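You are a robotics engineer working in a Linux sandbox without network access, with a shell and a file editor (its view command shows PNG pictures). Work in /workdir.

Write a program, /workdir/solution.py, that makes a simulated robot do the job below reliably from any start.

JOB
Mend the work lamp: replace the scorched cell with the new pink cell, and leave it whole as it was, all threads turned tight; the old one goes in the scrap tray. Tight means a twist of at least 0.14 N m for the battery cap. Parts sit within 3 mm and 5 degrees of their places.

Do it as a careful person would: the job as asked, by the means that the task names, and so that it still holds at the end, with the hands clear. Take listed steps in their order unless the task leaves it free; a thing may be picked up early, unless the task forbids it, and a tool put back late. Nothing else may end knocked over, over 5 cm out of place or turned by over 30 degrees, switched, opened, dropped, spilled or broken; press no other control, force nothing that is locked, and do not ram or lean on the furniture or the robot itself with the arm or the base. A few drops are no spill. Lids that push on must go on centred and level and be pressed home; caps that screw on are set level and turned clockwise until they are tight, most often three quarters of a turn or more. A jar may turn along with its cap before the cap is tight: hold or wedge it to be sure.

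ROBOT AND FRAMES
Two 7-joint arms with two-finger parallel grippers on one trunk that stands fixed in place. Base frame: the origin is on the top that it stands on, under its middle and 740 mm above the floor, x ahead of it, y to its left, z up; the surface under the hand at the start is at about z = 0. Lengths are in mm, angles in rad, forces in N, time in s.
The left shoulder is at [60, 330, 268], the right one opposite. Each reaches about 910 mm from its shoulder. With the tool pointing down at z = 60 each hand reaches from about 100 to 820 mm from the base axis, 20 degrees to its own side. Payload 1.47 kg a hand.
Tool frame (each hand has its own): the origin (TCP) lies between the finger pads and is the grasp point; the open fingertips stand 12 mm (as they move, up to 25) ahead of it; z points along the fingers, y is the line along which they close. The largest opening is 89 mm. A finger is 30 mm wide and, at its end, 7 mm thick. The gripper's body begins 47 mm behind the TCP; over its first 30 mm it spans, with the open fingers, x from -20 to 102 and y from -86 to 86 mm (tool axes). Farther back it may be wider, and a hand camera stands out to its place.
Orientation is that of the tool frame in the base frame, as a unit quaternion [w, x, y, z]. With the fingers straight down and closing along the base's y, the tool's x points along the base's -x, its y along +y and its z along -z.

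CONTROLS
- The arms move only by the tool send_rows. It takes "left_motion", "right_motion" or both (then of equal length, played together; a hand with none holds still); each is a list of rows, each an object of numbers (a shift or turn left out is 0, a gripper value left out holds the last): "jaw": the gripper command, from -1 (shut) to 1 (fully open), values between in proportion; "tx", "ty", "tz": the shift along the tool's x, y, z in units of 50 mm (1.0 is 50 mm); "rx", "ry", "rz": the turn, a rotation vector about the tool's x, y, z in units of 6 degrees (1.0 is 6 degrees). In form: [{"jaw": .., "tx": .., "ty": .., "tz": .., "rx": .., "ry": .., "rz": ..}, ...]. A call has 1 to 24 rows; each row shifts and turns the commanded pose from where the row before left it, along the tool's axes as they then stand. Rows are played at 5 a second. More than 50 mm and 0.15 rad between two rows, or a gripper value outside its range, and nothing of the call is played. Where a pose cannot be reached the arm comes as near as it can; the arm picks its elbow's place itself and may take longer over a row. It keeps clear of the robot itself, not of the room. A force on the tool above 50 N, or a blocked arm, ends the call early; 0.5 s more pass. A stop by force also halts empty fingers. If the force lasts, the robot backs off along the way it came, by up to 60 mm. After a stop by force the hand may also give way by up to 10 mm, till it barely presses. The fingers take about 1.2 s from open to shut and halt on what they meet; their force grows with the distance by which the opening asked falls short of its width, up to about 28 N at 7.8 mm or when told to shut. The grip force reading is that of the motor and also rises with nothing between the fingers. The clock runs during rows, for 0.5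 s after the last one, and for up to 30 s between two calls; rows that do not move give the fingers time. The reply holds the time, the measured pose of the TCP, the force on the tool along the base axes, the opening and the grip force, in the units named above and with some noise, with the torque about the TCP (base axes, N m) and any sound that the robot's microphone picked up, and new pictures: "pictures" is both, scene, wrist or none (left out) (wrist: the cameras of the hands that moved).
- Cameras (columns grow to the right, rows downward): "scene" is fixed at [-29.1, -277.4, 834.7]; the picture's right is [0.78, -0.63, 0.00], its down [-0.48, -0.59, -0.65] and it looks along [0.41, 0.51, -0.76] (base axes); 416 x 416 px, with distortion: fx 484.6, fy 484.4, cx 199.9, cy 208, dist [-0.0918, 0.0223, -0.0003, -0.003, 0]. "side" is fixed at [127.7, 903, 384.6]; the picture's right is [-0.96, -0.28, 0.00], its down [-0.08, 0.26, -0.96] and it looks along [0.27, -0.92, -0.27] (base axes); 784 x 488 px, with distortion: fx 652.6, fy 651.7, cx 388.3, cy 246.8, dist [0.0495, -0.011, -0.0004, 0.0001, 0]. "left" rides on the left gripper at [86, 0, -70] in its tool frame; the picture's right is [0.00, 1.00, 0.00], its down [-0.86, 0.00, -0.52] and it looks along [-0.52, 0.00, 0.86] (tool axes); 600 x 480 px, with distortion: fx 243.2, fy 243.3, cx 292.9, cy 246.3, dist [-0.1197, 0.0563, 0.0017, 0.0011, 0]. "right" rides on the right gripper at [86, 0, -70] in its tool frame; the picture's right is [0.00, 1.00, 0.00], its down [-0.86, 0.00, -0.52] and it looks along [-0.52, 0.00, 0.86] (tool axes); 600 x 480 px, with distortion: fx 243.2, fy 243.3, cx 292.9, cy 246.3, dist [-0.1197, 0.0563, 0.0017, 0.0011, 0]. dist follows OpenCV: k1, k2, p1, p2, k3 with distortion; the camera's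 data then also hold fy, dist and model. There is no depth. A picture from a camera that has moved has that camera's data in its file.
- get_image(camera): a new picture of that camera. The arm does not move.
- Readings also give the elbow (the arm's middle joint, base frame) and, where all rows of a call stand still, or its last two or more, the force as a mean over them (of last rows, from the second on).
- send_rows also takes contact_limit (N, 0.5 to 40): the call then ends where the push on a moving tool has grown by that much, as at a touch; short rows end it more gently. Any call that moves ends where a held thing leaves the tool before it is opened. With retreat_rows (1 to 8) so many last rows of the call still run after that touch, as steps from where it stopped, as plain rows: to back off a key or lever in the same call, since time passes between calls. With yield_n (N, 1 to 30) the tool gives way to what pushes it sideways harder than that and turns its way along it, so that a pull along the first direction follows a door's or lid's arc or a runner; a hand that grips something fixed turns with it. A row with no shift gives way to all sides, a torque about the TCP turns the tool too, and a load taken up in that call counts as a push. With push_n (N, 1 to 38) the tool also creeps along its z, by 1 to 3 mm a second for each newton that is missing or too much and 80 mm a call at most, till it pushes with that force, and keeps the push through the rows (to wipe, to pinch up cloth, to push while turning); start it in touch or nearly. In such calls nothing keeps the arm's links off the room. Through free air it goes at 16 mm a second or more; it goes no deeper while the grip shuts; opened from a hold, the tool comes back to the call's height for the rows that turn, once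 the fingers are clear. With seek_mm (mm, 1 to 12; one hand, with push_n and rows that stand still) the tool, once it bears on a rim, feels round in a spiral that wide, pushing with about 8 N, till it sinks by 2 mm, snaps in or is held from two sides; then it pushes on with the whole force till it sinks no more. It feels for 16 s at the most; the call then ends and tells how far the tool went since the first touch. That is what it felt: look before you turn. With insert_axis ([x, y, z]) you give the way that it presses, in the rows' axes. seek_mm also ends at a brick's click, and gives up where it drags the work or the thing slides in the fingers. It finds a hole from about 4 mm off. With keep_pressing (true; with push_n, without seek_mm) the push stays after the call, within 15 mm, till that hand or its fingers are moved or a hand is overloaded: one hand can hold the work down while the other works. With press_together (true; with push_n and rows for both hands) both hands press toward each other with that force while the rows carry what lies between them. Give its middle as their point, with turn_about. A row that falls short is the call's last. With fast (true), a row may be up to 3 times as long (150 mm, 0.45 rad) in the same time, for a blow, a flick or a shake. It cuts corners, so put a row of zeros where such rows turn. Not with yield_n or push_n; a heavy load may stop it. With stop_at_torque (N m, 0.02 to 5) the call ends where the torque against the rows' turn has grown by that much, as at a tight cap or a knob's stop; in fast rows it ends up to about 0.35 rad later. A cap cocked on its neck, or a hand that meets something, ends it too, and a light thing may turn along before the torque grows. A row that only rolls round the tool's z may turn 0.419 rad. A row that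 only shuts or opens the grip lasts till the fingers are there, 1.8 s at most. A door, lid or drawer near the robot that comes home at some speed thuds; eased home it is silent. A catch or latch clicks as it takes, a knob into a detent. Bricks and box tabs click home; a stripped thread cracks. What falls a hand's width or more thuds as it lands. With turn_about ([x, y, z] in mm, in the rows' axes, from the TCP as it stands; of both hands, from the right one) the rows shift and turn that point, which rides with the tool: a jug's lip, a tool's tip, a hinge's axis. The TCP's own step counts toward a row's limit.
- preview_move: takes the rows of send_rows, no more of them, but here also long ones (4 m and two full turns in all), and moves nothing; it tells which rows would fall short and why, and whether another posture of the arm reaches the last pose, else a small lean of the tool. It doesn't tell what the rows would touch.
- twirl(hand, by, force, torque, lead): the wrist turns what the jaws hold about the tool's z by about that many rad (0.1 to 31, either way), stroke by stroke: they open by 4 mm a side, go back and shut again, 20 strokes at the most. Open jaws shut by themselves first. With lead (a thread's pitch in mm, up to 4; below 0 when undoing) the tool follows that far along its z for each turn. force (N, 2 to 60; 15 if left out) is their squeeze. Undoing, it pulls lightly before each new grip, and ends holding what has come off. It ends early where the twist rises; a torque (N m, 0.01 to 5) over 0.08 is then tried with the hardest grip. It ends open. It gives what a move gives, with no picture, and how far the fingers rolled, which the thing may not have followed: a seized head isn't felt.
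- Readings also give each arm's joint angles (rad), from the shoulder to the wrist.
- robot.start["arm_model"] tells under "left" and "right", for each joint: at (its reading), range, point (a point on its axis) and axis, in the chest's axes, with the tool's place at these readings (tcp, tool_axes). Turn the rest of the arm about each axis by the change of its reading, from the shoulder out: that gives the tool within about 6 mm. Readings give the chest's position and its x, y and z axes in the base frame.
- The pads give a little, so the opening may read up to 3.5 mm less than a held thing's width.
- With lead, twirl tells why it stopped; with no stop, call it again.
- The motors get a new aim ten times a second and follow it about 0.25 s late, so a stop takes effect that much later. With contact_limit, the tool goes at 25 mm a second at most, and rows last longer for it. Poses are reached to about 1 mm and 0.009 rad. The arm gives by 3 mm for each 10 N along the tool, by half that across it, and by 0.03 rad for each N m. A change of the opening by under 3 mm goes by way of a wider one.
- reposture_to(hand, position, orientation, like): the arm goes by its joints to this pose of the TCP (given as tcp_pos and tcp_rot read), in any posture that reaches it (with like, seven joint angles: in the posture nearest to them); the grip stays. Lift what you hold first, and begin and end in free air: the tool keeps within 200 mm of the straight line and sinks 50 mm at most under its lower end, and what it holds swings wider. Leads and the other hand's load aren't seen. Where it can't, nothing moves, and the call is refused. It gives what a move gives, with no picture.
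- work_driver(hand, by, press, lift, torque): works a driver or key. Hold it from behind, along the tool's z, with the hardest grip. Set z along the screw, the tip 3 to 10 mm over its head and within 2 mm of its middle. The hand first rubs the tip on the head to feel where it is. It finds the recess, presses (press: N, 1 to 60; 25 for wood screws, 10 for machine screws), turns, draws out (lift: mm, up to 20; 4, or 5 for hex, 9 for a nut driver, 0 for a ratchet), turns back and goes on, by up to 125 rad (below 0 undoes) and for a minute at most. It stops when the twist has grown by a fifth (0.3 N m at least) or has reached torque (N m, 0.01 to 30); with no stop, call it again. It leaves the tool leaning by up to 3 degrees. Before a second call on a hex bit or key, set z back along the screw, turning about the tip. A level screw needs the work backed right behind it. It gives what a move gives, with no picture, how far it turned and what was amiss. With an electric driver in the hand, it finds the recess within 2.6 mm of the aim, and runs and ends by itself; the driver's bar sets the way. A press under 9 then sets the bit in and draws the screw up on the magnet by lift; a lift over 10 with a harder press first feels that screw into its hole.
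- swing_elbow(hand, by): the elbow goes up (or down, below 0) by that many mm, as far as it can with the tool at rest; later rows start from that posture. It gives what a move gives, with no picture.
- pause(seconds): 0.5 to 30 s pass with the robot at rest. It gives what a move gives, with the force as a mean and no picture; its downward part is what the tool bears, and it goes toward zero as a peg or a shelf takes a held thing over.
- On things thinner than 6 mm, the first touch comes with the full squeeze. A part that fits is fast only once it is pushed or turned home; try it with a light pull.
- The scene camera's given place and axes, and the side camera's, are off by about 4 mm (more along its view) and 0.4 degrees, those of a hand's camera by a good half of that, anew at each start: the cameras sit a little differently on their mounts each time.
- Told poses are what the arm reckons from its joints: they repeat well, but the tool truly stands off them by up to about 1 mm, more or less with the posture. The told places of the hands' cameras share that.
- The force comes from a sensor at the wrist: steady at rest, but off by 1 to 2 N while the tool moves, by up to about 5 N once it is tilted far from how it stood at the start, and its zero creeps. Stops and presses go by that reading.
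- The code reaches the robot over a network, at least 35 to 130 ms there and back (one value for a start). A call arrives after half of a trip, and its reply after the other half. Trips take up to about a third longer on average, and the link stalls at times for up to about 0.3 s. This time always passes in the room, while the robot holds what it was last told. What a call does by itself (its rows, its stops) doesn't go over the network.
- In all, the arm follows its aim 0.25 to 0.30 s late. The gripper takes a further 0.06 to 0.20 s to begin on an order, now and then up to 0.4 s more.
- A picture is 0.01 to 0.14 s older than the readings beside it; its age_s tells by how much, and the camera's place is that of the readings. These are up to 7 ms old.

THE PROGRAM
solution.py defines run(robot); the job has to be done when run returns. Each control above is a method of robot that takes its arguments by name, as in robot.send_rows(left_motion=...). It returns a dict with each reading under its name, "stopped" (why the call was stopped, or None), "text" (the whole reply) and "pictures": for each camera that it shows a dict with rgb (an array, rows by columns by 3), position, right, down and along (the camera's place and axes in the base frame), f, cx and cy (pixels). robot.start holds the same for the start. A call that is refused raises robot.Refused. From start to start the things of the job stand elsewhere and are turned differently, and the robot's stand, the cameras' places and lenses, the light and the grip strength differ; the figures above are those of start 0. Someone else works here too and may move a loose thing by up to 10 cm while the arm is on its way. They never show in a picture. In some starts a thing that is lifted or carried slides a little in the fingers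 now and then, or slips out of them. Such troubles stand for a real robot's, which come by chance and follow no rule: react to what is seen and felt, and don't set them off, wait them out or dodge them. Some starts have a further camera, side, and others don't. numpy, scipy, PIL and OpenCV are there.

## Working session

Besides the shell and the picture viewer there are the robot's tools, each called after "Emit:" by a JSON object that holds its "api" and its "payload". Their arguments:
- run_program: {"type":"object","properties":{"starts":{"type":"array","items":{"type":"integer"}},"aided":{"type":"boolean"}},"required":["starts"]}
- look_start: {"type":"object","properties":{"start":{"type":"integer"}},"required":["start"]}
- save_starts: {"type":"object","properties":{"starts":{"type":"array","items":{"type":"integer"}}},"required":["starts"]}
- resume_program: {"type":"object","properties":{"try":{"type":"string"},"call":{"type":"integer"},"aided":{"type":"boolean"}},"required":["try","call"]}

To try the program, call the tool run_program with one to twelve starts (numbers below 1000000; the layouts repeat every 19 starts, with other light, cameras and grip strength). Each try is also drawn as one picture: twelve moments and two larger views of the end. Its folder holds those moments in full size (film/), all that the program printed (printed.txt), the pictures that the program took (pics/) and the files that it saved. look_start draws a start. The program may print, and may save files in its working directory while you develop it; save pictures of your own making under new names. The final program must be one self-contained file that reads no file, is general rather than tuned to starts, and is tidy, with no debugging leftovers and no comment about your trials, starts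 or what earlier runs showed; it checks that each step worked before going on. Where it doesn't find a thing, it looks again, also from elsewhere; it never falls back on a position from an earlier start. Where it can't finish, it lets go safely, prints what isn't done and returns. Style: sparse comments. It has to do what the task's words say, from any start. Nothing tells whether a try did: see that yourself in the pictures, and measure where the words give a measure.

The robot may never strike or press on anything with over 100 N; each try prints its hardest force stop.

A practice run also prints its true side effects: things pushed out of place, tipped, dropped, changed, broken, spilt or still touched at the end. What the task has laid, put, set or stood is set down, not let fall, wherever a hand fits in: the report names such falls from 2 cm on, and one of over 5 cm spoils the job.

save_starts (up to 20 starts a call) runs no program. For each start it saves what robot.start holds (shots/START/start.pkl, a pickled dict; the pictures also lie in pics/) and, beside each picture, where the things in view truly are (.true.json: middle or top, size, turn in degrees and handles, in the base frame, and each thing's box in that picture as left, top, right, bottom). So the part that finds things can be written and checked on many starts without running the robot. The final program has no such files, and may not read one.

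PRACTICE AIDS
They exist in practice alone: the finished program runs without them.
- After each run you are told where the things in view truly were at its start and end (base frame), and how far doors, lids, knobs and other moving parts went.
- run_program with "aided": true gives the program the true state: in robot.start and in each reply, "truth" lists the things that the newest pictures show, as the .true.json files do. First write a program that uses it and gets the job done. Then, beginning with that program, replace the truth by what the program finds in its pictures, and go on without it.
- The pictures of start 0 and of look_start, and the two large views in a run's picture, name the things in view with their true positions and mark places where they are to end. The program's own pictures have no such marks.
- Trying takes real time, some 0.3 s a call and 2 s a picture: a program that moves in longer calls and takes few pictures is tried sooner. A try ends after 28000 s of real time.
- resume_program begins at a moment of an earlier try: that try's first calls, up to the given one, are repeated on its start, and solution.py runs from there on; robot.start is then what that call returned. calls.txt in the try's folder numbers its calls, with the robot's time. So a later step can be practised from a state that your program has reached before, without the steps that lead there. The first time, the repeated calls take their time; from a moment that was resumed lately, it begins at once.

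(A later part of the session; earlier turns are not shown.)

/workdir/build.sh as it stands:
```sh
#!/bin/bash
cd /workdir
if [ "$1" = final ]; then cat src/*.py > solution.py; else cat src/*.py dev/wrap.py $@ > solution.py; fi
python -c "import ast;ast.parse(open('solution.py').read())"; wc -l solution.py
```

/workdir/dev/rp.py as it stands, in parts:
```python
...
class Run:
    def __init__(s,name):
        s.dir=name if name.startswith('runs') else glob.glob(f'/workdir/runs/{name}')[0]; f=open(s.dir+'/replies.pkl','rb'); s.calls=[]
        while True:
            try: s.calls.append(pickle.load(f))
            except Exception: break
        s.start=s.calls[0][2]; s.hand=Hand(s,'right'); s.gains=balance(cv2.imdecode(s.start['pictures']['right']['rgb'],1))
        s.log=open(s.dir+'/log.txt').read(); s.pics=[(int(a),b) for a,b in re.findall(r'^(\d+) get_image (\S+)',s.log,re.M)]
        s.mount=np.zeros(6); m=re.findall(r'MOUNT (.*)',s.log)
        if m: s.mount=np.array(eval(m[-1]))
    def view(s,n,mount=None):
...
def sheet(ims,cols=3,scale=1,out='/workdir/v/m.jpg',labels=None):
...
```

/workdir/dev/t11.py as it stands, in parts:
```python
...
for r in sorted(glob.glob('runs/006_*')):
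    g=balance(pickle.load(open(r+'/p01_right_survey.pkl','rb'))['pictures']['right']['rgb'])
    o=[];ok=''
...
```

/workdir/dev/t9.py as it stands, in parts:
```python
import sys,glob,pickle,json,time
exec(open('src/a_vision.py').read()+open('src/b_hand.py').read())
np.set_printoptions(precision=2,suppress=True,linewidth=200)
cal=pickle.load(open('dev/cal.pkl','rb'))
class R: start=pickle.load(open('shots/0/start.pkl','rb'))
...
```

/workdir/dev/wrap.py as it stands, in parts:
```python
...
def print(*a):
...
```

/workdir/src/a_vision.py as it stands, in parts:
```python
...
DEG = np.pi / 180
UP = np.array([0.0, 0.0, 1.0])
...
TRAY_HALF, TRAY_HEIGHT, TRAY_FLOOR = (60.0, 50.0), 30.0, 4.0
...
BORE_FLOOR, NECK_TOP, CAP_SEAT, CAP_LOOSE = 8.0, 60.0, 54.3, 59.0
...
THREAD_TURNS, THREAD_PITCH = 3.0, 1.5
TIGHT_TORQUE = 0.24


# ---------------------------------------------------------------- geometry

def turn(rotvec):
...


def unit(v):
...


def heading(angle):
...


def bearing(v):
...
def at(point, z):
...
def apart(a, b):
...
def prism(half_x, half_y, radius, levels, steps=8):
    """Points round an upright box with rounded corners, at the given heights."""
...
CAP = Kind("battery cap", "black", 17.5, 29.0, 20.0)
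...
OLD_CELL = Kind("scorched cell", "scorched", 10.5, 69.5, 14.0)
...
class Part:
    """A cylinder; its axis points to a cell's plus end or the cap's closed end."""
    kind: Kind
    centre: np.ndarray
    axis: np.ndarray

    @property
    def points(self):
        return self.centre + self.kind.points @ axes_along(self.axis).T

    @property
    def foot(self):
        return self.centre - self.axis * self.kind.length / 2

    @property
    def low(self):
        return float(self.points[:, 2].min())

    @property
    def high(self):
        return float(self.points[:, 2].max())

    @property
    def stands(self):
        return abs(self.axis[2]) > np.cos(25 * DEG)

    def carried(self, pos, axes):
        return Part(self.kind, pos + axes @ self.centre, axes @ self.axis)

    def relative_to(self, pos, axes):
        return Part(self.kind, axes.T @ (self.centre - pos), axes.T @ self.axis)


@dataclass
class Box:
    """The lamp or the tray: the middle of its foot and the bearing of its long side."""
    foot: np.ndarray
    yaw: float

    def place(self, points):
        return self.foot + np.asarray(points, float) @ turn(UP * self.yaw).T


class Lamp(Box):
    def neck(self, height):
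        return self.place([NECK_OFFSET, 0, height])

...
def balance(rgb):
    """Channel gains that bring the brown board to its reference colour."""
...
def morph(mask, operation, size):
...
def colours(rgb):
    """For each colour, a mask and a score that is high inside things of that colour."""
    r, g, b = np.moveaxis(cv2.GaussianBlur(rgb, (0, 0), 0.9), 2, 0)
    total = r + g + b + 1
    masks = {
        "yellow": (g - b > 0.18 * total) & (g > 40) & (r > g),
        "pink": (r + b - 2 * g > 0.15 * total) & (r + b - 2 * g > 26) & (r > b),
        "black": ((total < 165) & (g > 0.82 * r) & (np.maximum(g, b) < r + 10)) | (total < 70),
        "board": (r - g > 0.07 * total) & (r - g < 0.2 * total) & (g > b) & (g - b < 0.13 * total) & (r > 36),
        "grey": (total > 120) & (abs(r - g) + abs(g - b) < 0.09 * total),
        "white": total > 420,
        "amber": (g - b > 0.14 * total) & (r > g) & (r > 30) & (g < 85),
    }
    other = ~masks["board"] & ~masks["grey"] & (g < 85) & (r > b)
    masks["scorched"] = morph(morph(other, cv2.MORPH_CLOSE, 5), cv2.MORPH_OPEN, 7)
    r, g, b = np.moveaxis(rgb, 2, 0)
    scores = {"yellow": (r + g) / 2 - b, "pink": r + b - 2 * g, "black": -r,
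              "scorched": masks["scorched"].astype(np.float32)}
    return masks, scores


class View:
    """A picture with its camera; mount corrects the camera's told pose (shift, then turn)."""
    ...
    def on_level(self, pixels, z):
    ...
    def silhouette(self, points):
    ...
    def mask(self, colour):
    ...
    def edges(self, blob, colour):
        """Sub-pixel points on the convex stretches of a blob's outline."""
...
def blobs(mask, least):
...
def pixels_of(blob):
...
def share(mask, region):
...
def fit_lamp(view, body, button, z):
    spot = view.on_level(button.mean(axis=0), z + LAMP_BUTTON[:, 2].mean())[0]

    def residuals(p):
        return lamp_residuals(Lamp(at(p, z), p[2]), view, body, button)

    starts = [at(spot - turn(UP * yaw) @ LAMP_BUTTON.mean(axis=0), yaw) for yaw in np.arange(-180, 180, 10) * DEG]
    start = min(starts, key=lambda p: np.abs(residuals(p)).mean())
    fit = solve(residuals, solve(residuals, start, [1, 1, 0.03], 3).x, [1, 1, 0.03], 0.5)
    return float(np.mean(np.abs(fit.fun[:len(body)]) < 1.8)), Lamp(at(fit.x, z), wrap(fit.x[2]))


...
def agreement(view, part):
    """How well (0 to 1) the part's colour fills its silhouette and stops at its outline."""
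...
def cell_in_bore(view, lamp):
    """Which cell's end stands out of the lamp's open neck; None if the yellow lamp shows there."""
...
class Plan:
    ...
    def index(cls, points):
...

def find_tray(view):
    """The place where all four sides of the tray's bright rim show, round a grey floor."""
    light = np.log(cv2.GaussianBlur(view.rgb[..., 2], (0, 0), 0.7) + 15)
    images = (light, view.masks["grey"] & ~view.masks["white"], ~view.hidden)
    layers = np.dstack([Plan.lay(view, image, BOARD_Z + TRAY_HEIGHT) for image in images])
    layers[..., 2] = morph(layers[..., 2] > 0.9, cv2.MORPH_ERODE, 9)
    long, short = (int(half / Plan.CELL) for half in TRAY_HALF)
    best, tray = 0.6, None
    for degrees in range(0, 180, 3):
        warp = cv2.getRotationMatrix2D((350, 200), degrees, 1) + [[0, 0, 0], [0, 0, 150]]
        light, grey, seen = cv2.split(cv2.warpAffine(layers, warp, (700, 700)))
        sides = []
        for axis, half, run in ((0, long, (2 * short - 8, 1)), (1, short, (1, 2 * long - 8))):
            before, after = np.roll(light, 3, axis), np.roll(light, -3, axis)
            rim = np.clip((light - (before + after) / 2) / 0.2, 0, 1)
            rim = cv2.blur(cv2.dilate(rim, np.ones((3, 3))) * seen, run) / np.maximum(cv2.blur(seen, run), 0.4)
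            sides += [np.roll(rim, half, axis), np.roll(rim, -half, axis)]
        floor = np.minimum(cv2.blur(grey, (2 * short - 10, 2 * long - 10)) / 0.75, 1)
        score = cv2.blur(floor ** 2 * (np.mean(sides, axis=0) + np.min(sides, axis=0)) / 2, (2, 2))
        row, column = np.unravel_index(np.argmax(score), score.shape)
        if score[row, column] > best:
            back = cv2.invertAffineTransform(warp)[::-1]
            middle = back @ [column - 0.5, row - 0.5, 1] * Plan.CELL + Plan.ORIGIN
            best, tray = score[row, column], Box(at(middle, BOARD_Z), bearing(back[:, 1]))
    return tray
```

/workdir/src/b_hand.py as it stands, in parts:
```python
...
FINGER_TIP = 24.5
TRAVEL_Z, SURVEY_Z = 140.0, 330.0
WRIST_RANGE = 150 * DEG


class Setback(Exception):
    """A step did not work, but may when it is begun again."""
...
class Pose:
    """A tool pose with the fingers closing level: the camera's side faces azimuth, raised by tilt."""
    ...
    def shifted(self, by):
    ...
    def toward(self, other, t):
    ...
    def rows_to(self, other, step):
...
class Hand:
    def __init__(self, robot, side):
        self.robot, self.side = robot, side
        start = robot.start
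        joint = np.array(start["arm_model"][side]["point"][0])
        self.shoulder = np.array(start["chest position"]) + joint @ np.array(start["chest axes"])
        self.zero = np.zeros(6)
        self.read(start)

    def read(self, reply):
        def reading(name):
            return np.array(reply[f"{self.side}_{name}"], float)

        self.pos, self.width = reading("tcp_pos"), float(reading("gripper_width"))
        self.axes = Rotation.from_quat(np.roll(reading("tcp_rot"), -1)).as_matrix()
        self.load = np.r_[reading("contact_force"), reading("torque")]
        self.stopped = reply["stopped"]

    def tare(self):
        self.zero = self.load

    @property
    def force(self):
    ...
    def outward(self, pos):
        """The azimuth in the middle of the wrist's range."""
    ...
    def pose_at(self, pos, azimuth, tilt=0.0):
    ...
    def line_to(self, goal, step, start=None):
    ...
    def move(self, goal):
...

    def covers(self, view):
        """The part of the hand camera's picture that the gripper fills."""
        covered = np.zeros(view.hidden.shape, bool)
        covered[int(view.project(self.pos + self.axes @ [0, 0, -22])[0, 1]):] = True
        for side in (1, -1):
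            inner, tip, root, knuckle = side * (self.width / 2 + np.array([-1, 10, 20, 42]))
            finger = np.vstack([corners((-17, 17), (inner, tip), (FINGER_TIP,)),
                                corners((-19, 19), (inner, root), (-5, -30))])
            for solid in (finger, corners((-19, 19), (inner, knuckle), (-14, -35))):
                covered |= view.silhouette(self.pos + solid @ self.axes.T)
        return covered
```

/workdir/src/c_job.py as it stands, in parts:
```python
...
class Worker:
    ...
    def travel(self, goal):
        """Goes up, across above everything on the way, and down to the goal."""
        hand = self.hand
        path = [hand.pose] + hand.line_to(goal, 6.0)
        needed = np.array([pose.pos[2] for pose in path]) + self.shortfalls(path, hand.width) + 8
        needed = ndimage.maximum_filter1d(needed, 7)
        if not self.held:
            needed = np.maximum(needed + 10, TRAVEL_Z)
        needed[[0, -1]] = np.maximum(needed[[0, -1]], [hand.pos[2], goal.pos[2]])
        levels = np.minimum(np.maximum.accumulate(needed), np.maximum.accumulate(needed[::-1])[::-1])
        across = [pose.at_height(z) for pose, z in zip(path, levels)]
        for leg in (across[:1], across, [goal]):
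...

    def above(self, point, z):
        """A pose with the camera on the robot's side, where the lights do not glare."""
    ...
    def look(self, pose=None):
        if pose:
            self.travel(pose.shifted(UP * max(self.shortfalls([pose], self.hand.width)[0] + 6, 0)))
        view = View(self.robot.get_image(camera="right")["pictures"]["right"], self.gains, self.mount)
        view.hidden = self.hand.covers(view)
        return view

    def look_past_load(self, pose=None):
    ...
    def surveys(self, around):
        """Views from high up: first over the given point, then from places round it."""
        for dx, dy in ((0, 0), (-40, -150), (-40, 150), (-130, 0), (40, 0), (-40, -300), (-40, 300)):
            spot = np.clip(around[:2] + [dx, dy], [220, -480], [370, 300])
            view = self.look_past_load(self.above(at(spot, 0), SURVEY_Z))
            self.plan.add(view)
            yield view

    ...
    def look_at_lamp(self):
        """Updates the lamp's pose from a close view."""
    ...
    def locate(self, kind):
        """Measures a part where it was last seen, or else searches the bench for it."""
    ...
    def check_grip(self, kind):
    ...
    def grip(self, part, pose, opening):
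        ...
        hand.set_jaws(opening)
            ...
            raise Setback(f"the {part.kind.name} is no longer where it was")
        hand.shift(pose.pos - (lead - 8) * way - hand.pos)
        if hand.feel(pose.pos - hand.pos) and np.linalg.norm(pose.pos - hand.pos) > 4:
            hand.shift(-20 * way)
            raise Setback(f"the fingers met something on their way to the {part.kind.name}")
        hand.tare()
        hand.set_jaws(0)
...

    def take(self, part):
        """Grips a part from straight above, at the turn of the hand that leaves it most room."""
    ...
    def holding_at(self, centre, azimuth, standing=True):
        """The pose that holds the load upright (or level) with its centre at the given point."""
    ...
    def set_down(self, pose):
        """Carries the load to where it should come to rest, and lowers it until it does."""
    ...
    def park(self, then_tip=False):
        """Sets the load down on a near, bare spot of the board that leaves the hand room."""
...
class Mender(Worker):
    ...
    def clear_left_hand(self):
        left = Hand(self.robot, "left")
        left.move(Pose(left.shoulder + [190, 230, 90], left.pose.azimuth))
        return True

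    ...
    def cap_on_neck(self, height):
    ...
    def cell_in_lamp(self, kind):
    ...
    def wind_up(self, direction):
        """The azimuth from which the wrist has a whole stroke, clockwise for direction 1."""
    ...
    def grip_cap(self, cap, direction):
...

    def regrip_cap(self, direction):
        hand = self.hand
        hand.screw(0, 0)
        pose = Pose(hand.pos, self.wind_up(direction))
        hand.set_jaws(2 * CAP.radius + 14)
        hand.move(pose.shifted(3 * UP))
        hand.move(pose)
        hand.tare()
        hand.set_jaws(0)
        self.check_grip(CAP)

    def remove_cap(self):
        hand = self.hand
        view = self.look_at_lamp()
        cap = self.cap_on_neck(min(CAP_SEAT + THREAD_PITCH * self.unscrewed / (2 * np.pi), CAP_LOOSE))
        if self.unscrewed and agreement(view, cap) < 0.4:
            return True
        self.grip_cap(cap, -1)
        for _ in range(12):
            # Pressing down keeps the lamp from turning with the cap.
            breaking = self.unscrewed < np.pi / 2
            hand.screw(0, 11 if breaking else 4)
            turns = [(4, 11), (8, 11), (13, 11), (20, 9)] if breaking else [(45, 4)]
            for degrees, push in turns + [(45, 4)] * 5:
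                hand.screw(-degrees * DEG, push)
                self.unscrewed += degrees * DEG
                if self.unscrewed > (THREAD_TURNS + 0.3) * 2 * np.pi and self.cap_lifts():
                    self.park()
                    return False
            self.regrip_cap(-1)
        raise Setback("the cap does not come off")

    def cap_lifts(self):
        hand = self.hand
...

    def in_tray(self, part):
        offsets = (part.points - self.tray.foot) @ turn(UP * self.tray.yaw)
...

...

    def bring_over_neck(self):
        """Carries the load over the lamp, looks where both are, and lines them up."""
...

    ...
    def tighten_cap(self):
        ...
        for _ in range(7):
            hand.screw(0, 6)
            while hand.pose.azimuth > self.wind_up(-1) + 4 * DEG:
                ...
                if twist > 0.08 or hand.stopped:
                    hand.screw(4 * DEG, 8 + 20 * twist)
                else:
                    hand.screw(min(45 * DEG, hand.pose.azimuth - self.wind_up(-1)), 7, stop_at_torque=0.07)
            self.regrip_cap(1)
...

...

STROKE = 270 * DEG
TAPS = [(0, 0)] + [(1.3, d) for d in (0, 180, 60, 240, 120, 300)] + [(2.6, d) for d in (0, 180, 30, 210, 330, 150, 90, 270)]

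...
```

View /workdir/v/m.jpg

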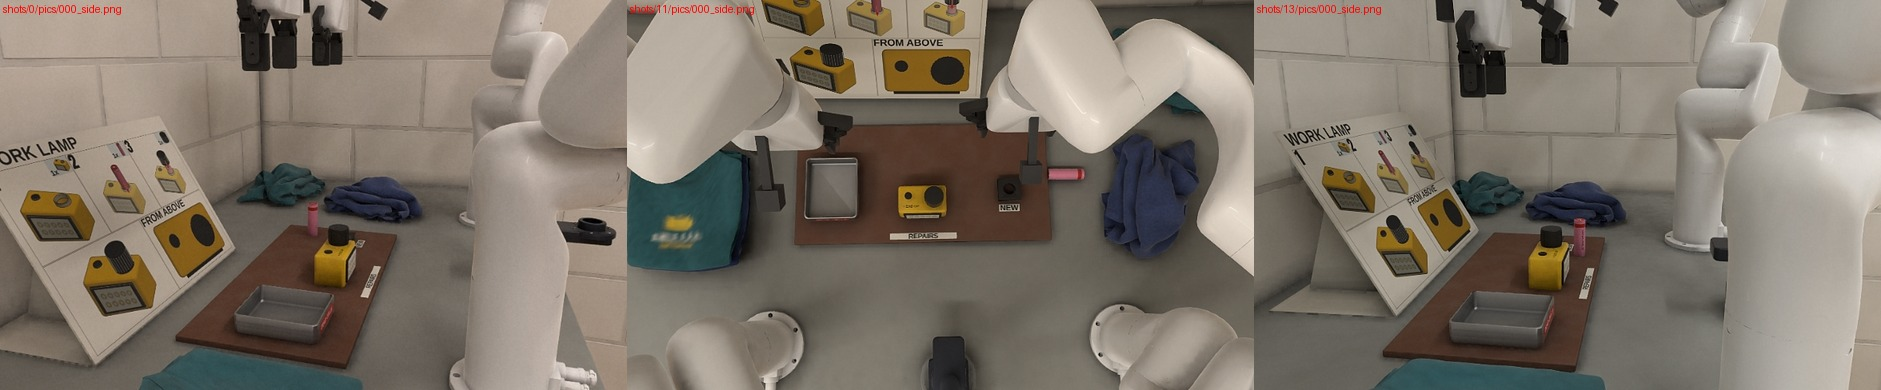

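```bash
cd /workdir && cat > dev/t13.py <<'E'
__name__='x'; exec(open('dev/rp.py').read())
r=Run('007_start0')
v=r.view(8)
for blob in blobs(v.mask("yellow"), 500)[:6]:
    for hole in blobs(ndimage.binary_fill_holes(blob) & ~blob, 10)[:4]:
        print(blob.sum(),hole.sum(),4 * v.on_level(pixels_of(hole), 65)[:, :2].std(axis=0),fit_lamp(v,v.edges(blob,'yellow'),v.edges(hole,'black'),10)[0])
cal=pickle.load(open('dev/cal.pkl','rb')); h=r.hand
def load(f):
    rr=f.rsplit('/',1)[0]; f=glob.glob(f)[0]
    g=balance(pickle.load(open(rr+'/p01_right_survey.pkl','rb'))['pictures']['right']['rgb'])
    d=pickle.load(open(f,'rb')); p=d['pictures']['right']; h.read(d['last']); v=View(p,g,cal[rr][3:9]); v.hidden=h.covers(v); return v
V=[r.view(n) for n in (122,124,126,128)]+[load('runs/006_start7/*_tray.pkl'),load('runs/006_start6/*_tray.pkl')]
def sc(v):
    r,g,b=np.moveaxis(cv2.GaussianBlur(v.rgb,(0,0),1.0),2,0); total=r+g+b+1
    around=cv2.medianBlur(np.clip(total/3,0,255).astype(np.uint8),61)*3.0
    lamp=morph(v.masks['yellow']&(g>75),cv2.MORPH_OPEN,3)
    m=((b<0.46*r)|(total<0.72*around))&(r>b+3)&~morph(lamp,cv2.MORPH_DILATE,7)
    return morph(ndimage.binary_fill_holes(morph(m,cv2.MORPH_CLOSE,3)),cv2.MORPH_OPEN,7)
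ims=[]
for k in range(3):
  for v in V:
    im=v.rgb*1.6
    if k==1: im[sc(v),2]+=150
    if k==2: im[v.masks['amber'],2]+=150
    ims.append(im[100:290,200:430])
sheet(ims,6,1.3)
E
python dev/t13.py
```

```text
6850 220 [12.1  12.47] 0.961038961038961
```

View /workdir/v/m.jpg

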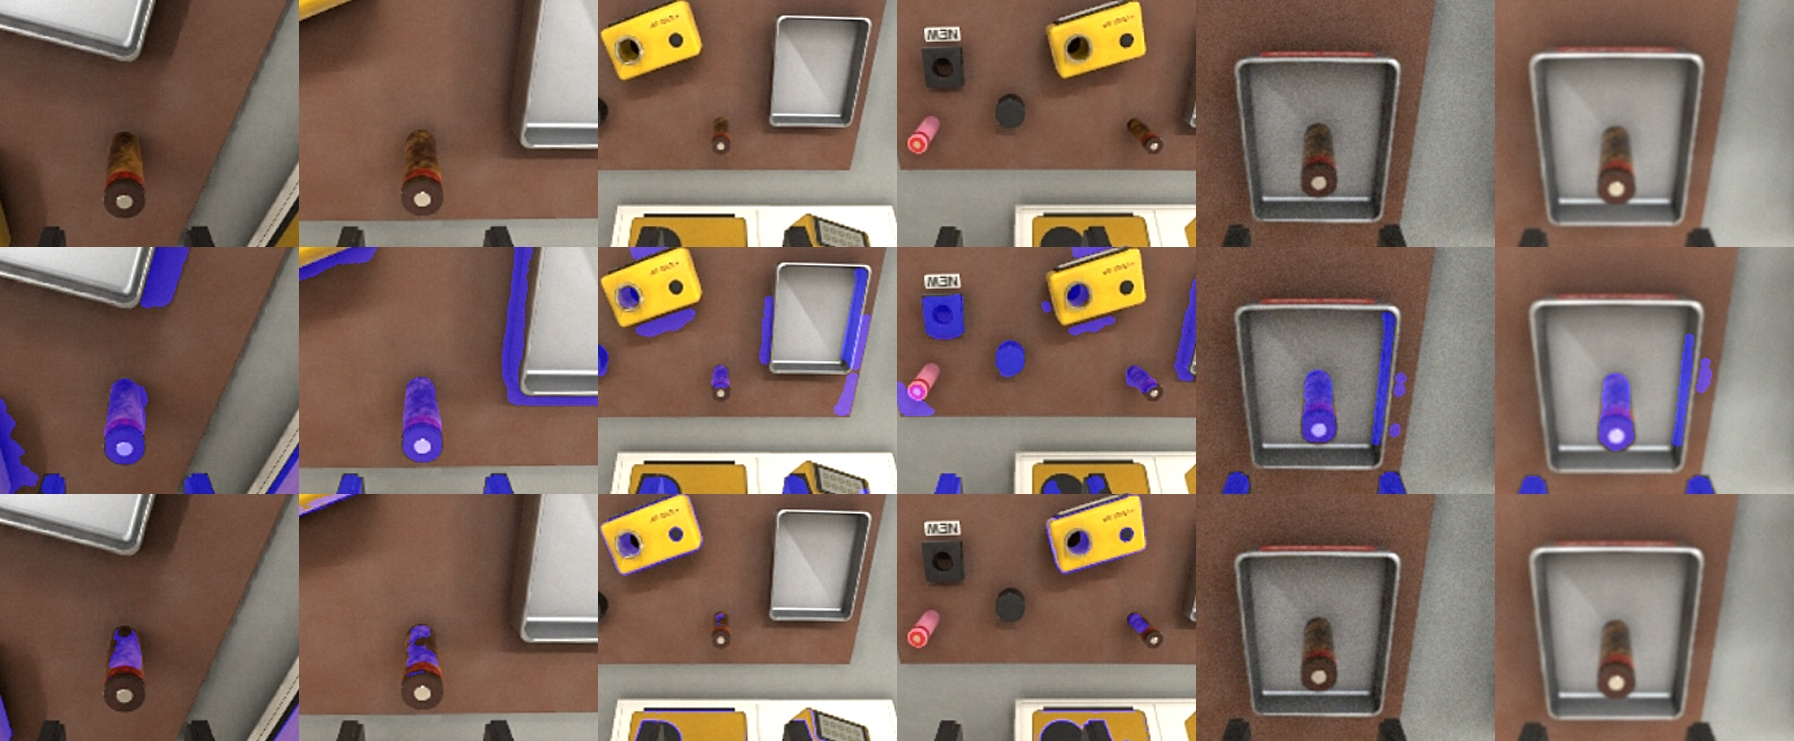

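```bash
cd /workdir && python - <<'E'
__name__='x'; exec(open('dev/rp.py').read())
r=Run('007_start0')
for n in (6,8,10,12,14,16,19):
  v=r.view(n,np.zeros(6))
  for blob in blobs(v.mask("yellow"), 500)[:6]:
    for hole in blobs(ndimage.binary_fill_holes(blob) & ~blob, 10)[:4]:
        print(n,blob.sum(),hole.sum(),4 * v.on_level(pixels_of(hole), 65)[:, :2].std(axis=0),fit_lamp(v,v.edges(blob,'yellow'),v.edges(hole,'black'),10))
E
```

```text
6 4252 125 [11.9  11.96] (0.8571428571428571, Lamp(foot=array([322.18,  94.13,  10.  ]), yaw=np.float64(-1.5576263487269737)))
8 6850 220 [12.37 12.73] (0.6493506493506493, Lamp(foot=array([322.42,  94.89,  10.  ]), yaw=np.float64(-1.5743349018125667)))
10 9018 405 [13.2 12.6] (0.9739130434782609, Lamp(foot=array([323.39,  93.57,  10.  ]), yaw=np.float64(-1.5741761208417377)))
12 8282 365 [14.54 13.72] (0.8807339449541285, Lamp(foot=array([322.47,  92.61,  10.  ]), yaw=np.float64(-1.5506155245141469)))
14 5498 189 [12.62 13.71] (0.8705882352941177, Lamp(foot=array([321.03,  93.44,  10.  ]), yaw=np.float64(-1.5569358224117287)))
16 4690 175 [12.94 12.52] (0.9759036144578314, Lamp(foot=array([323.05,  92.01,  10.  ]), yaw=np.float64(-1.550538024656222)))
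19 10838 4867 [113.56  68.75] (0.3263157894736842, Lamp(foot=array([597.9 ,  72.97,  10.  ]), yaw=np.float64(1.5707151370775367)))
19 5333 197 [12.24 11.99] (0.9895833333333334, Lamp(foot=array([323.56,  93.65,  10.  ]), yaw=np.float64(-1.5706980616709028)))
```

```bash
cd /workdir && python - <<'E'
s=open('src/b_hand.py').read()
i=s.index('    @property\n    def pose(self)'); j=s.index('    def covers(')
s=s[:i]+'''    @property
    def pose(self):
        """The commanded pose, which rows start from."""
        pos, axes = self.aim
        return self.pose_at(pos, bearing(axes[:, 1]) + np.pi / 2, float(np.arctan2(axes[2, 0], -axes[2, 2])))

    def play(self, frames, **options):
        for first in range(0, len(frames), 24):
            start, rows = self.aim[0], []
            for frame in frames[first:first + 24]:
                (pos, axes), self.aim = self.aim, frame
                shift, spin = axes.T @ (frame[0] - pos), Rotation.from_matrix(axes.T @ frame[1]).as_rotvec()
                rows.append(dict(zip(ROW_KEYS, np.r_[shift / 50, spin / (6 * DEG)].tolist())))
            self.read(self.robot.send_rows(**{f"{self.side}_motion": rows}, **options))
            if self.stopped:
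                way = unit(self.aim[0] - start)
                on_line = (start + way * ((self.pos - start) @ way), self.aim[1])
                self.aim = on_line if "row's line" in self.stopped else (self.pos, self.axes)
                break

    def pass_through(self, path, step=35.0):
        """Moves evenly through the poses, step mm a row at the most."""
        path = [self.pose] + path
        marks = np.cumsum([0] + [a.rows_to(b, step) + 1e-6 for a, b in zip(path, path[1:])])
        places = np.interp(np.linspace(0, marks[-1], int(marks[-1]) + 2)[1:], marks, np.arange(len(path)) - 1e-9)
        poses = [path[int(t)].toward(path[int(t) + 1], t % 1) for t in places]
        self.play([(pose.pos, pose.axes) for pose in poses])
        if self.stopped or np.linalg.norm(self.pos - self.aim[0]) > 8:
            self.aim = (self.pos, self.axes)
            raise Setback(self.stopped or "a pose is out of reach")

    def shift(self, by, step=10.0, roll=0.0, **options):
        pos, axes = self.aim
        count = int(max(np.linalg.norm(by) / step, abs(roll) / 0.14)) + 1
        self.play([(pos + t * by, axes @ turn(UP * t * roll)) for t in np.arange(1, count + 1) / count], **options)

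    def feel(self, by, limit=3.0):
        """Shifts the tool until it touches; tells whether it did."""
        self.shift(by, step=3.0, contact_limit=limit)
        return bool(self.stopped)

    def screw(self, angle, push, **options):
        """Turns the held cap along its thread while pressing it down with about that force."""
        out = heading(self.outward(self.pos))
        give = np.diag([0.15, 0.15, 0.33]) + 0.06 * (np.outer(out, UP) + np.outer(UP, out))
        change = (push - self.push) * UP + 0.35 * (self.push * UP - self.force)
        self.push = push
        self.shift(-give @ change - UP * THREAD_PITCH * angle / (2 * np.pi), roll=angle, **options)

    def set_jaws(self, opening):
        row = {"jaw": float(np.clip(opening / 44.5 - 1, -1, 1))}
        self.read(self.robot.send_rows(**{f"{self.side}_motion": [row]}))

    def wait(self, seconds):
        self.read(self.robot.pause(seconds=seconds))

    def keep_elbow_up(self):
        if abs(np.cross(heading(self.outward(self.pos)), self.elbow - self.shoulder)[2]) > 45:
            self.read(self.robot.swing_elbow(hand=self.side, by=100))

'''+s[j:]
s=s.replace('''        self.zero = np.zeros(6)
        self.read(start)
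''','''        self.read(start)
        self.aim = (self.pos, self.axes)
        self.tare()
''').replace('''        self.zero = self.load
''','''        self.zero, self.push = self.load, 0.0
''').replace('''        self.stopped = reply["stopped"]''','''        self.elbow, self.stopped = reading("elbow"), reply["stopped"]''')
s=s.replace('WRIST_RANGE = 150 * DEG\n','WRIST_RANGE, STROKE = 150 * DEG, 270 * DEG\nROW_KEYS = ("tx", "ty", "tz", "rx", "ry", "rz")\n').replace("TRAVEL_Z, SURVEY_Z = 140.0, 330.0","TRAVEL_Z, SURVEY_Z, SURVEY_REACH = 140.0, 320.0, 600.0")
open('src/b_hand.py','w').write(s)

s=open('src/c_job.py').read()
s=s.replace("STROKE = 270 * DEG\n","")
s=s.replace('''        path = [hand.pose] + hand.line_to(goal, 6.0)
''','''        start = hand.pose
        path = [start.toward(goal, t) for t in np.linspace(0, 1, int(start.rows_to(goal, 6.0)) + 2)]
''').replace("[hand.pos[2], goal.pos[2]]","[start.pos[2], goal.pos[2]]")
s=s.replace('''            spot = np.clip(around[:2] + [dx, dy], [220, -480], [370, 300])
            view = self.look_past_load(self.above(at(spot, 0), SURVEY_Z))
''','''            reach = np.clip(around[:2] + [dx, dy], [220, -300], [370, 300]) - self.hand.shoulder[:2]
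            spot = self.hand.shoulder[:2] + unit(reach) * np.clip(np.linalg.norm(reach), 280, SURVEY_REACH)
            view = self.look_past_load(self.above(at(spot, 0), SURVEY_Z))
''')
s=s.replace('''self.hand.width)[0] + 6, 0)))
''','''self.hand.width)[0] + 6, 0)))
            if not self.held:
                self.hand.keep_elbow_up()
''')
s=s.replace('''        hand.shift(pose.pos - (lead - 8) * way - hand.pos)
        if hand.feel(pose.pos - hand.pos) and np.linalg.norm(pose.pos - hand.pos) > 4:
            hand.shift(-20 * way)
            raise Setback(f"the fingers met something on their way to the {part.kind.name}")
''','''        if hand.feel((lead - 3) * way) and (pose.pos - hand.pos) @ way > 6:
            hand.shift(-20 * way)
            raise Setback(f"the fingers met something on their way to the {part.kind.name}")
        hand.feel(-1.5 * way if hand.stopped else pose.pos - hand.pos)
''')
s=s.replace("left.move(Pose(left.shoulder + [190, 230, 90], left.pose.azimuth))","left.pass_through([Pose(left.shoulder + [280, 230, 90], left.pose.azimuth)])")
i=s.index('    def regrip_cap'); j=s.index('    def cap_lifts')
s=s[:i]+'''    def regrip_cap(self, direction):
        hand = self.hand
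        hand.screw(0, 0)
        pose = Pose(at(self.lamp.neck(0), hand.pos[2]), self.wind_up(direction))
        hand.set_jaws(2 * CAP.radius + 14)
        hand.pass_through([pose.shifted(6 * UP), pose.shifted(3 * UP)], 3.0)
        hand.shift(pose.pos - hand.pos)
        hand.tare()
        hand.set_jaws(0)
        self.check_grip(CAP)

    def remove_cap(self):
        hand = self.hand
        view = self.look_at_lamp()
        cap = self.cap_on_neck(min(CAP_SEAT + THREAD_PITCH * self.unscrewed / (2 * np.pi), CAP_LOOSE))
        if self.unscrewed and agreement(view, cap) < 0.4:
            return True
        self.grip_cap(cap, -1)
        for stroke in range(12):
            hand.screw(0, HOLD_DOWN)
            for degrees in ([45] if stroke else [4, 8, 13, 20]) + [45] * 5:
                hand.screw(-degrees * DEG, HOLD_DOWN)
                self.unscrewed += degrees * DEG
                if self.unscrewed > (THREAD_TURNS + 0.2) * 2 * np.pi and self.cap_lifts():
                    self.park()
                    return False
            self.regrip_cap(-1)
        raise Setback("the cap does not come off")

'''+s[j:]
s=s.replace("hand.screw(0, 6)","hand.screw(0, HOLD_DOWN)").replace("hand.screw(4 * DEG, 8 + 20 * twist)","hand.screw(4 * DEG, HOLD_DOWN + 2)").replace("self.wind_up(-1)), 7, stop","self.wind_up(-1)), HOLD_DOWN, stop")
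open('src/c_job.py','w').write(s)

s=open('src/a_vision.py').read()
s=s.replace("TIGHT_TORQUE = 0.24\n","TIGHT_TORQUE = 0.24\n# Pressing the cap down this hard keeps the lamp from turning along.\nHOLD_DOWN = 11.0\n")
s=s.replace("    return float(np.mean(np.abs(fit.fun[:len(body)]) < 1.8)), Lamp","    near = np.abs(fit.fun[:len(body)]) < max(1.8, 0.022 * np.ptp(body, axis=0).max())\n    return float(near.mean()), Lamp")
s=s.replace("rim = cv2.blur(cv2.dilate(rim, np.ones((3, 3))) * seen, run) / np.maximum(cv2.blur(seen, run), 0.4)","rim = cv2.blur(cv2.dilate(rim, np.ones((3, 3))) * seen + 0.55 * (1 - seen), run)")
s=s.replace('''(light, view.masks["grey"] & ~view.masks["white"], ~view.hidden)''','''(light, np.where(view.hidden, 0.6, view.masks["grey"]), ~view.hidden)''')
i=s.index('        "amber":'); j=s.index('    r, g, b = np.moveaxis(rgb, 2, 0)')
s=s[:i]+'''    }
    tinted = (r - b > 0.14 * total) & ~morph(masks["yellow"] & (g > 75), cv2.MORPH_DILATE, 7)
    masks["amber"] = tinted & (g - b > 0.46 * (r - b)) & (r > g) & (g < 85)
    burnt = morph(masks["amber"] | tinted & (b < 0.42 * r), cv2.MORPH_OPEN, 2)
    masks["scorched"] = morph(morph(burnt, cv2.MORPH_CLOSE, 7), cv2.MORPH_OPEN, 7)
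'''+s[j:]
open('src/a_vision.py','w').write(s)
E
./build.sh; grep -m1 -o "STOP.*" runs/007_start0/log.txt; python - <<'E'
__name__='x'; exec(open('dev/t13.py').read().split('def sc')[0])
print(r.calls[94][2]['stopped']); print(r.calls[111][2]['text'][-400:])
print(find_tray(r.view(110)))
ims=[]
V+=[load(f'runs/006_start{k}/*_tray.pkl') for k in (1,2,3,4,5,14)]
for v in V:
    im=v.rgb*1.6; im[v.masks['scorched'],2]+=150;ims.append(im[100:290,200:430])
sheet(ims,6,1.3)
E
```

```text
1275 solution.py
STOP stopped in row 6 (right hand): the force on the tool changed by as much as was asked; the 
6850 220 [12.1  12.47] 0.961038961038961
stopped in row 6 (right hand): the force on the tool changed by as much as was asked; the commanded pose now lies on the row's line, as far along as the tool got
27.7
right_joint angles: [1.068, 0.986, 0.272, 0.361, -0.23, 1.798, -1.981]
right_elbow: [179.0, -85.1, 387.9]
right hand out of reach, approached as far as the arm can: row 10 (row 10: the arm is stretched; short by 18.0 mm and 0.0 rad)
right joints allow a turn about the tool's z of: [5.061, -1.047]
chest position: [0.0, 0.0, 268.2]
chest axes: [[1.0, 0.0, 0.0], [0.0, 1.0, 0.0], [0.0, 0.0, 1.0]]
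Box(foot=array([351., 269.,  10.]), yaw=-0.0)
```

View /workdir/v/m.jpg

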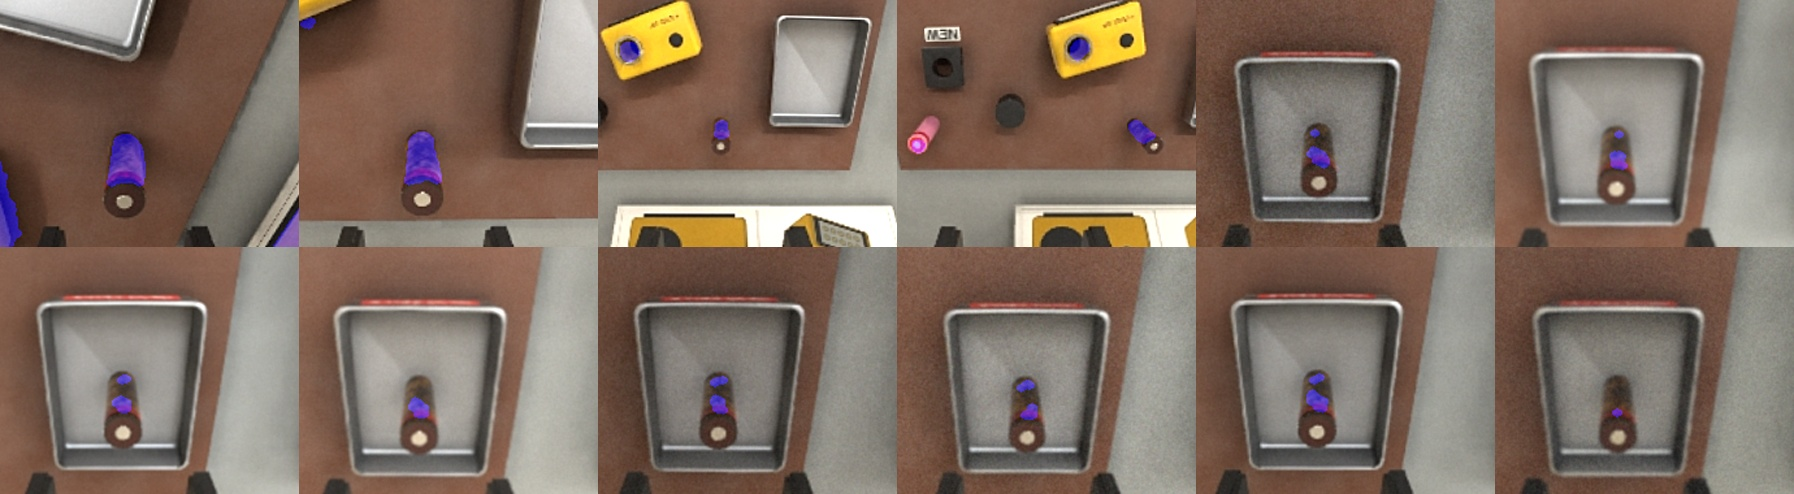

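```bash
cd /workdir && python - <<'E'
s=open('src/a_vision.py').read()
s=s.replace('''    burnt = morph(masks["amber"] | tinted & (b < 0.42 * r), cv2.MORPH_OPEN, 2)
''','''    masks["warm"] = (r - b > 0.08 * total) & (r < 105)
    on_grey = masks["warm"] & (cv2.blur(masks["grey"].astype(np.float32), (71, 71)) > 0.58)
    burnt = morph(masks["amber"] | tinted & masks["warm"] & (b < 0.42 * r) | on_grey, cv2.MORPH_OPEN, 2)
''')
s=s.replace('''def find_tray(view):''','''def holds_old_cell(view, tray):
    inside = view.silhouette(tray.place(prism(*np.subtract(TRAY_HALF, 7), 8, (TRAY_HEIGHT,))))
    return share(morph(view.mask("warm") & inside, cv2.MORPH_OPEN, 7), inside) > 0.02


def find_tray(view):''')
open('src/a_vision.py','w').write(s)
s=open('src/c_job.py').read()
i=s.index('    def in_tray'); j=s.index('    def bring_over_neck')
s=s[:i]+'''    def look_at_tray(self):
        """Updates the tray's pose from a view right above it."""
        for _ in range(3):
            view = self.look_past_load(self.above(self.tray.foot, TRAVEL_Z))
            tray, before = find_tray(view), self.tray
            self.tray = tray or next(filter(None, map(find_tray, self.surveys(before.foot))), before)
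            if tray and apart(tray.foot, before.foot) < 15:
                return view
        raise Setback("the scrap tray is not in sight")

    def scrap_old_cell(self):
        if cell_in_bore(self.look_at_lamp(), self.lamp) is OLD_CELL:
            cell = self.cell_in_lamp(OLD_CELL)
        elif holds_old_cell(self.look_at_tray(), self.tray):
            return True
        else:
            cell = self.locate(OLD_CELL)
        self.take(cell)
        self.look_at_tray()
        centre = self.tray.place([0, 0, TRAY_FLOOR + (OLD_CELL.length / 2 if cell.stands else OLD_CELL.radius)])
        self.set_down(self.holding_at(centre, self.hand.pose.azimuth, cell.stands))
        return holds_old_cell(self.look_at_tray(), self.tray)

'''+s[j:]
open('src/c_job.py','w').write(s)
E
./build.sh
```

```text
1282 solution.py
```

Emit:
{"api": "run_program", "payload": {"starts": [0,11]}}

```text
start 0: the program ran to its end; ended at 548 s after 344 calls; force stops 0; side effects: none; picture: runs/008_start0/film.png
truly, at the start (base frame, mm): pink cell middle [419.0, -103.0, 45.0], turned 105.0 degrees; battery cap middle [322.0, 70.0, 79.0], turned -90.0 degrees; scrap tin top [352.0, 267.0, 14.0], turned -90.0 degrees; scrap tray middle [352.0, 267.0, 25.0], turned -90.0 degrees; work lamp middle [320.0, 92.0, 40.0], turned -90.0 degrees; folded t-shirt middle [317.0, 535.0, 52.0], turned -90.0 degrees; repair board middle [367.0, 92.0, 13.0], turned -90.0 degrees; work lamp leaflet middle [646.0, 214.0, 133.0], turned -90.0 degrees; folded t-shirt middle [322.0, 530.0, 31.0], turned -89.0 degrees; folded t-shirt middle [325.0, 534.0, 10.0], turned -91.0 degrees; blue t-shirt middle [329.0, -350.0, 25.0], its own corners (two of the hem, then the upper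 outer ends) [[328.0, -265.0, 2.0], [296.0, -349.0, 14.0], [429.0, -328.0, 1.0], [255.0, -335.0, 1.0]], the middle of its top edge [416.0, -417.0, 3.0], 19% lying open
truly, at the end (base frame, mm): pink cell middle [323.0, 70.0, 53.0], turned 112.0 degrees; battery cap middle [323.0, 70.0, 83.0], turned 164.0 degrees; scorched cell middle [354.0, 269.0, 49.0], turned -90.0 degrees; scrap tin top [352.0, 267.0, 14.0], turned -90.0 degrees; work lamp middle [321.0, 92.0, 40.0], turned -90.0 degrees; repair board middle [367.0, 92.0, 13.0], turned -90.0 degrees; blue t-shirt middle [329.0, -350.0, 25.0], its own corners (two of the hem, then the upper outer ends) [[328.0, -265.0, 2.0], [296.0, -349.0, 14.0], [429.0, -328.0, 1.0], [255.0, -335.0, 1.0]], the middle of its top edge [416.0, -417.0, 3.0], 19% lying open; folded t-shirt middle [317.0, 535.0, 52.0], turned -90.0 degrees; folded t-shirt middle [322.0, 530.0, 31.0], turned -89.0 degrees; folded t-shirt middle [325.0, 534.0, 10.0], turned -91.0 degrees; scrap tray middle [352.0, 267.0, 25.0], turned -90.0 degrees; teal t-shirt middle [590.0, -431.0, 25.0], its own corners (two of the hem, then the upper outer ends) [[504.0, -432.0, 2.0], [588.0, -464.0, 14.0], [568.0, -332.0, 1.0], [574.0, -504.0, 1.0]], the middle of its top edge [656.0, -344.0, 3.0], 19% lying open; work lamp leaflet middle [646.0, 214.0, 133.0], turned -90.0 degrees
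Setback: a pose is out of reach
Setback: a pose is out of reach
Setback: the battery cap is no longer where it was
Setback: a pose is out of reach
Setback: the battery cap is no longer where it was
Setback: a pose is out of reach
Setback: the battery cap is no longer where it was
Not done: putting the cap back on; screwing the cap tight

start 11: the program ran to its end; ended at 455 s after 305 calls; force stops 0; side effects: none; picture: runs/008_start11/film.png
truly, at the start (base frame, mm): pink cell middle [378.0, -243.0, 10.0], turned -1.0 degrees; battery cap middle [322.0, 20.0, 79.0], turned -90.0 degrees; scrap tin top [352.0, 217.0, 14.0], turned -90.0 degrees; work lamp middle [320.0, 42.0, 40.0], turned -90.0 degrees; repair board middle [367.0, 42.0, 13.0], turned -90.0 degrees; scrap tray middle [352.0, 217.0, 25.0], turned -90.0 degrees; work lamp leaflet middle [644.0, 130.0, 133.0], turned -91.0 degrees; blue t-shirt middle [329.0, -400.0, 25.0], its own corners (two of the hem, then the upper outer ends) [[328.0, -315.0, 2.0], [296.0, -399.0, 14.0], [429.0, -378.0, 1.0], [255.0, -385.0, 1.0]], the middle of its top edge [416.0, -467.0, 3.0], 19% lying open; folded t-shirt middle [317.0, 485.0, 52.0], turned -90.0 degrees; folded t-shirt middle [322.0, 480.0, 31.0], turned -89.0 degrees
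truly, at the end (base frame, mm): pink cell middle [322.0, 20.0, 53.0], turned 33.0 degrees; battery cap middle [323.0, 21.0, 83.0], turned 166.0 degrees; scorched cell middle [355.0, 222.0, 49.0], turned -89.0 degrees; scrap tin top [352.0, 217.0, 14.0], turned -90.0 degrees; work lamp middle [321.0, 43.0, 40.0], turned -89.0 degrees; repair board middle [367.0, 42.0, 13.0], turned -90.0 degrees; blue t-shirt middle [329.0, -400.0, 25.0], its own corners (two of the hem, then the upper outer ends) [[328.0, -315.0, 2.0], [296.0, -399.0, 14.0], [429.0, -378.0, 1.0], [255.0, -385.0, 1.0]], the middle of its top edge [416.0, -467.0, 3.0], 19% lying open; folded t-shirt middle [317.0, 485.0, 52.0], turned -90.0 degrees; folded t-shirt middle [322.0, 480.0, 31.0], turned -89.0 degrees; work lamp leaflet middle [644.0, 130.0, 133.0], turned -91.0 degrees; folded t-shirt middle [325.0, 484.0, 10.0], turned -91.0 degrees; scrap tray middle [352.0, 217.0, 25.0], turned -90.0 degrees; teal t-shirt middle [590.0, -481.0, 25.0], its own corners (two of the hem, then the upper outer ends) [[504.0, -482.0, 2.0], [588.0, -514.0, 14.0], [568.0, -382.0, 1.0], [574.0, -554.0, 1.0]], the middle of its top edge [656.0, -394.0, 3.0], 19% lying open
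Setback: there is no free place on the board
Setback: the battery cap is no longer where it was
Setback: the battery cap is no longer where it was
Setback: the battery cap is no longer where it was
Setback: the battery cap is no longer where it was
Setback: the battery cap is no longer where it was
Setback: the battery cap is no longer where it was
Setback: the battery cap is no longer where it was
Not done: putting the cap back on; screwing the cap tight
```

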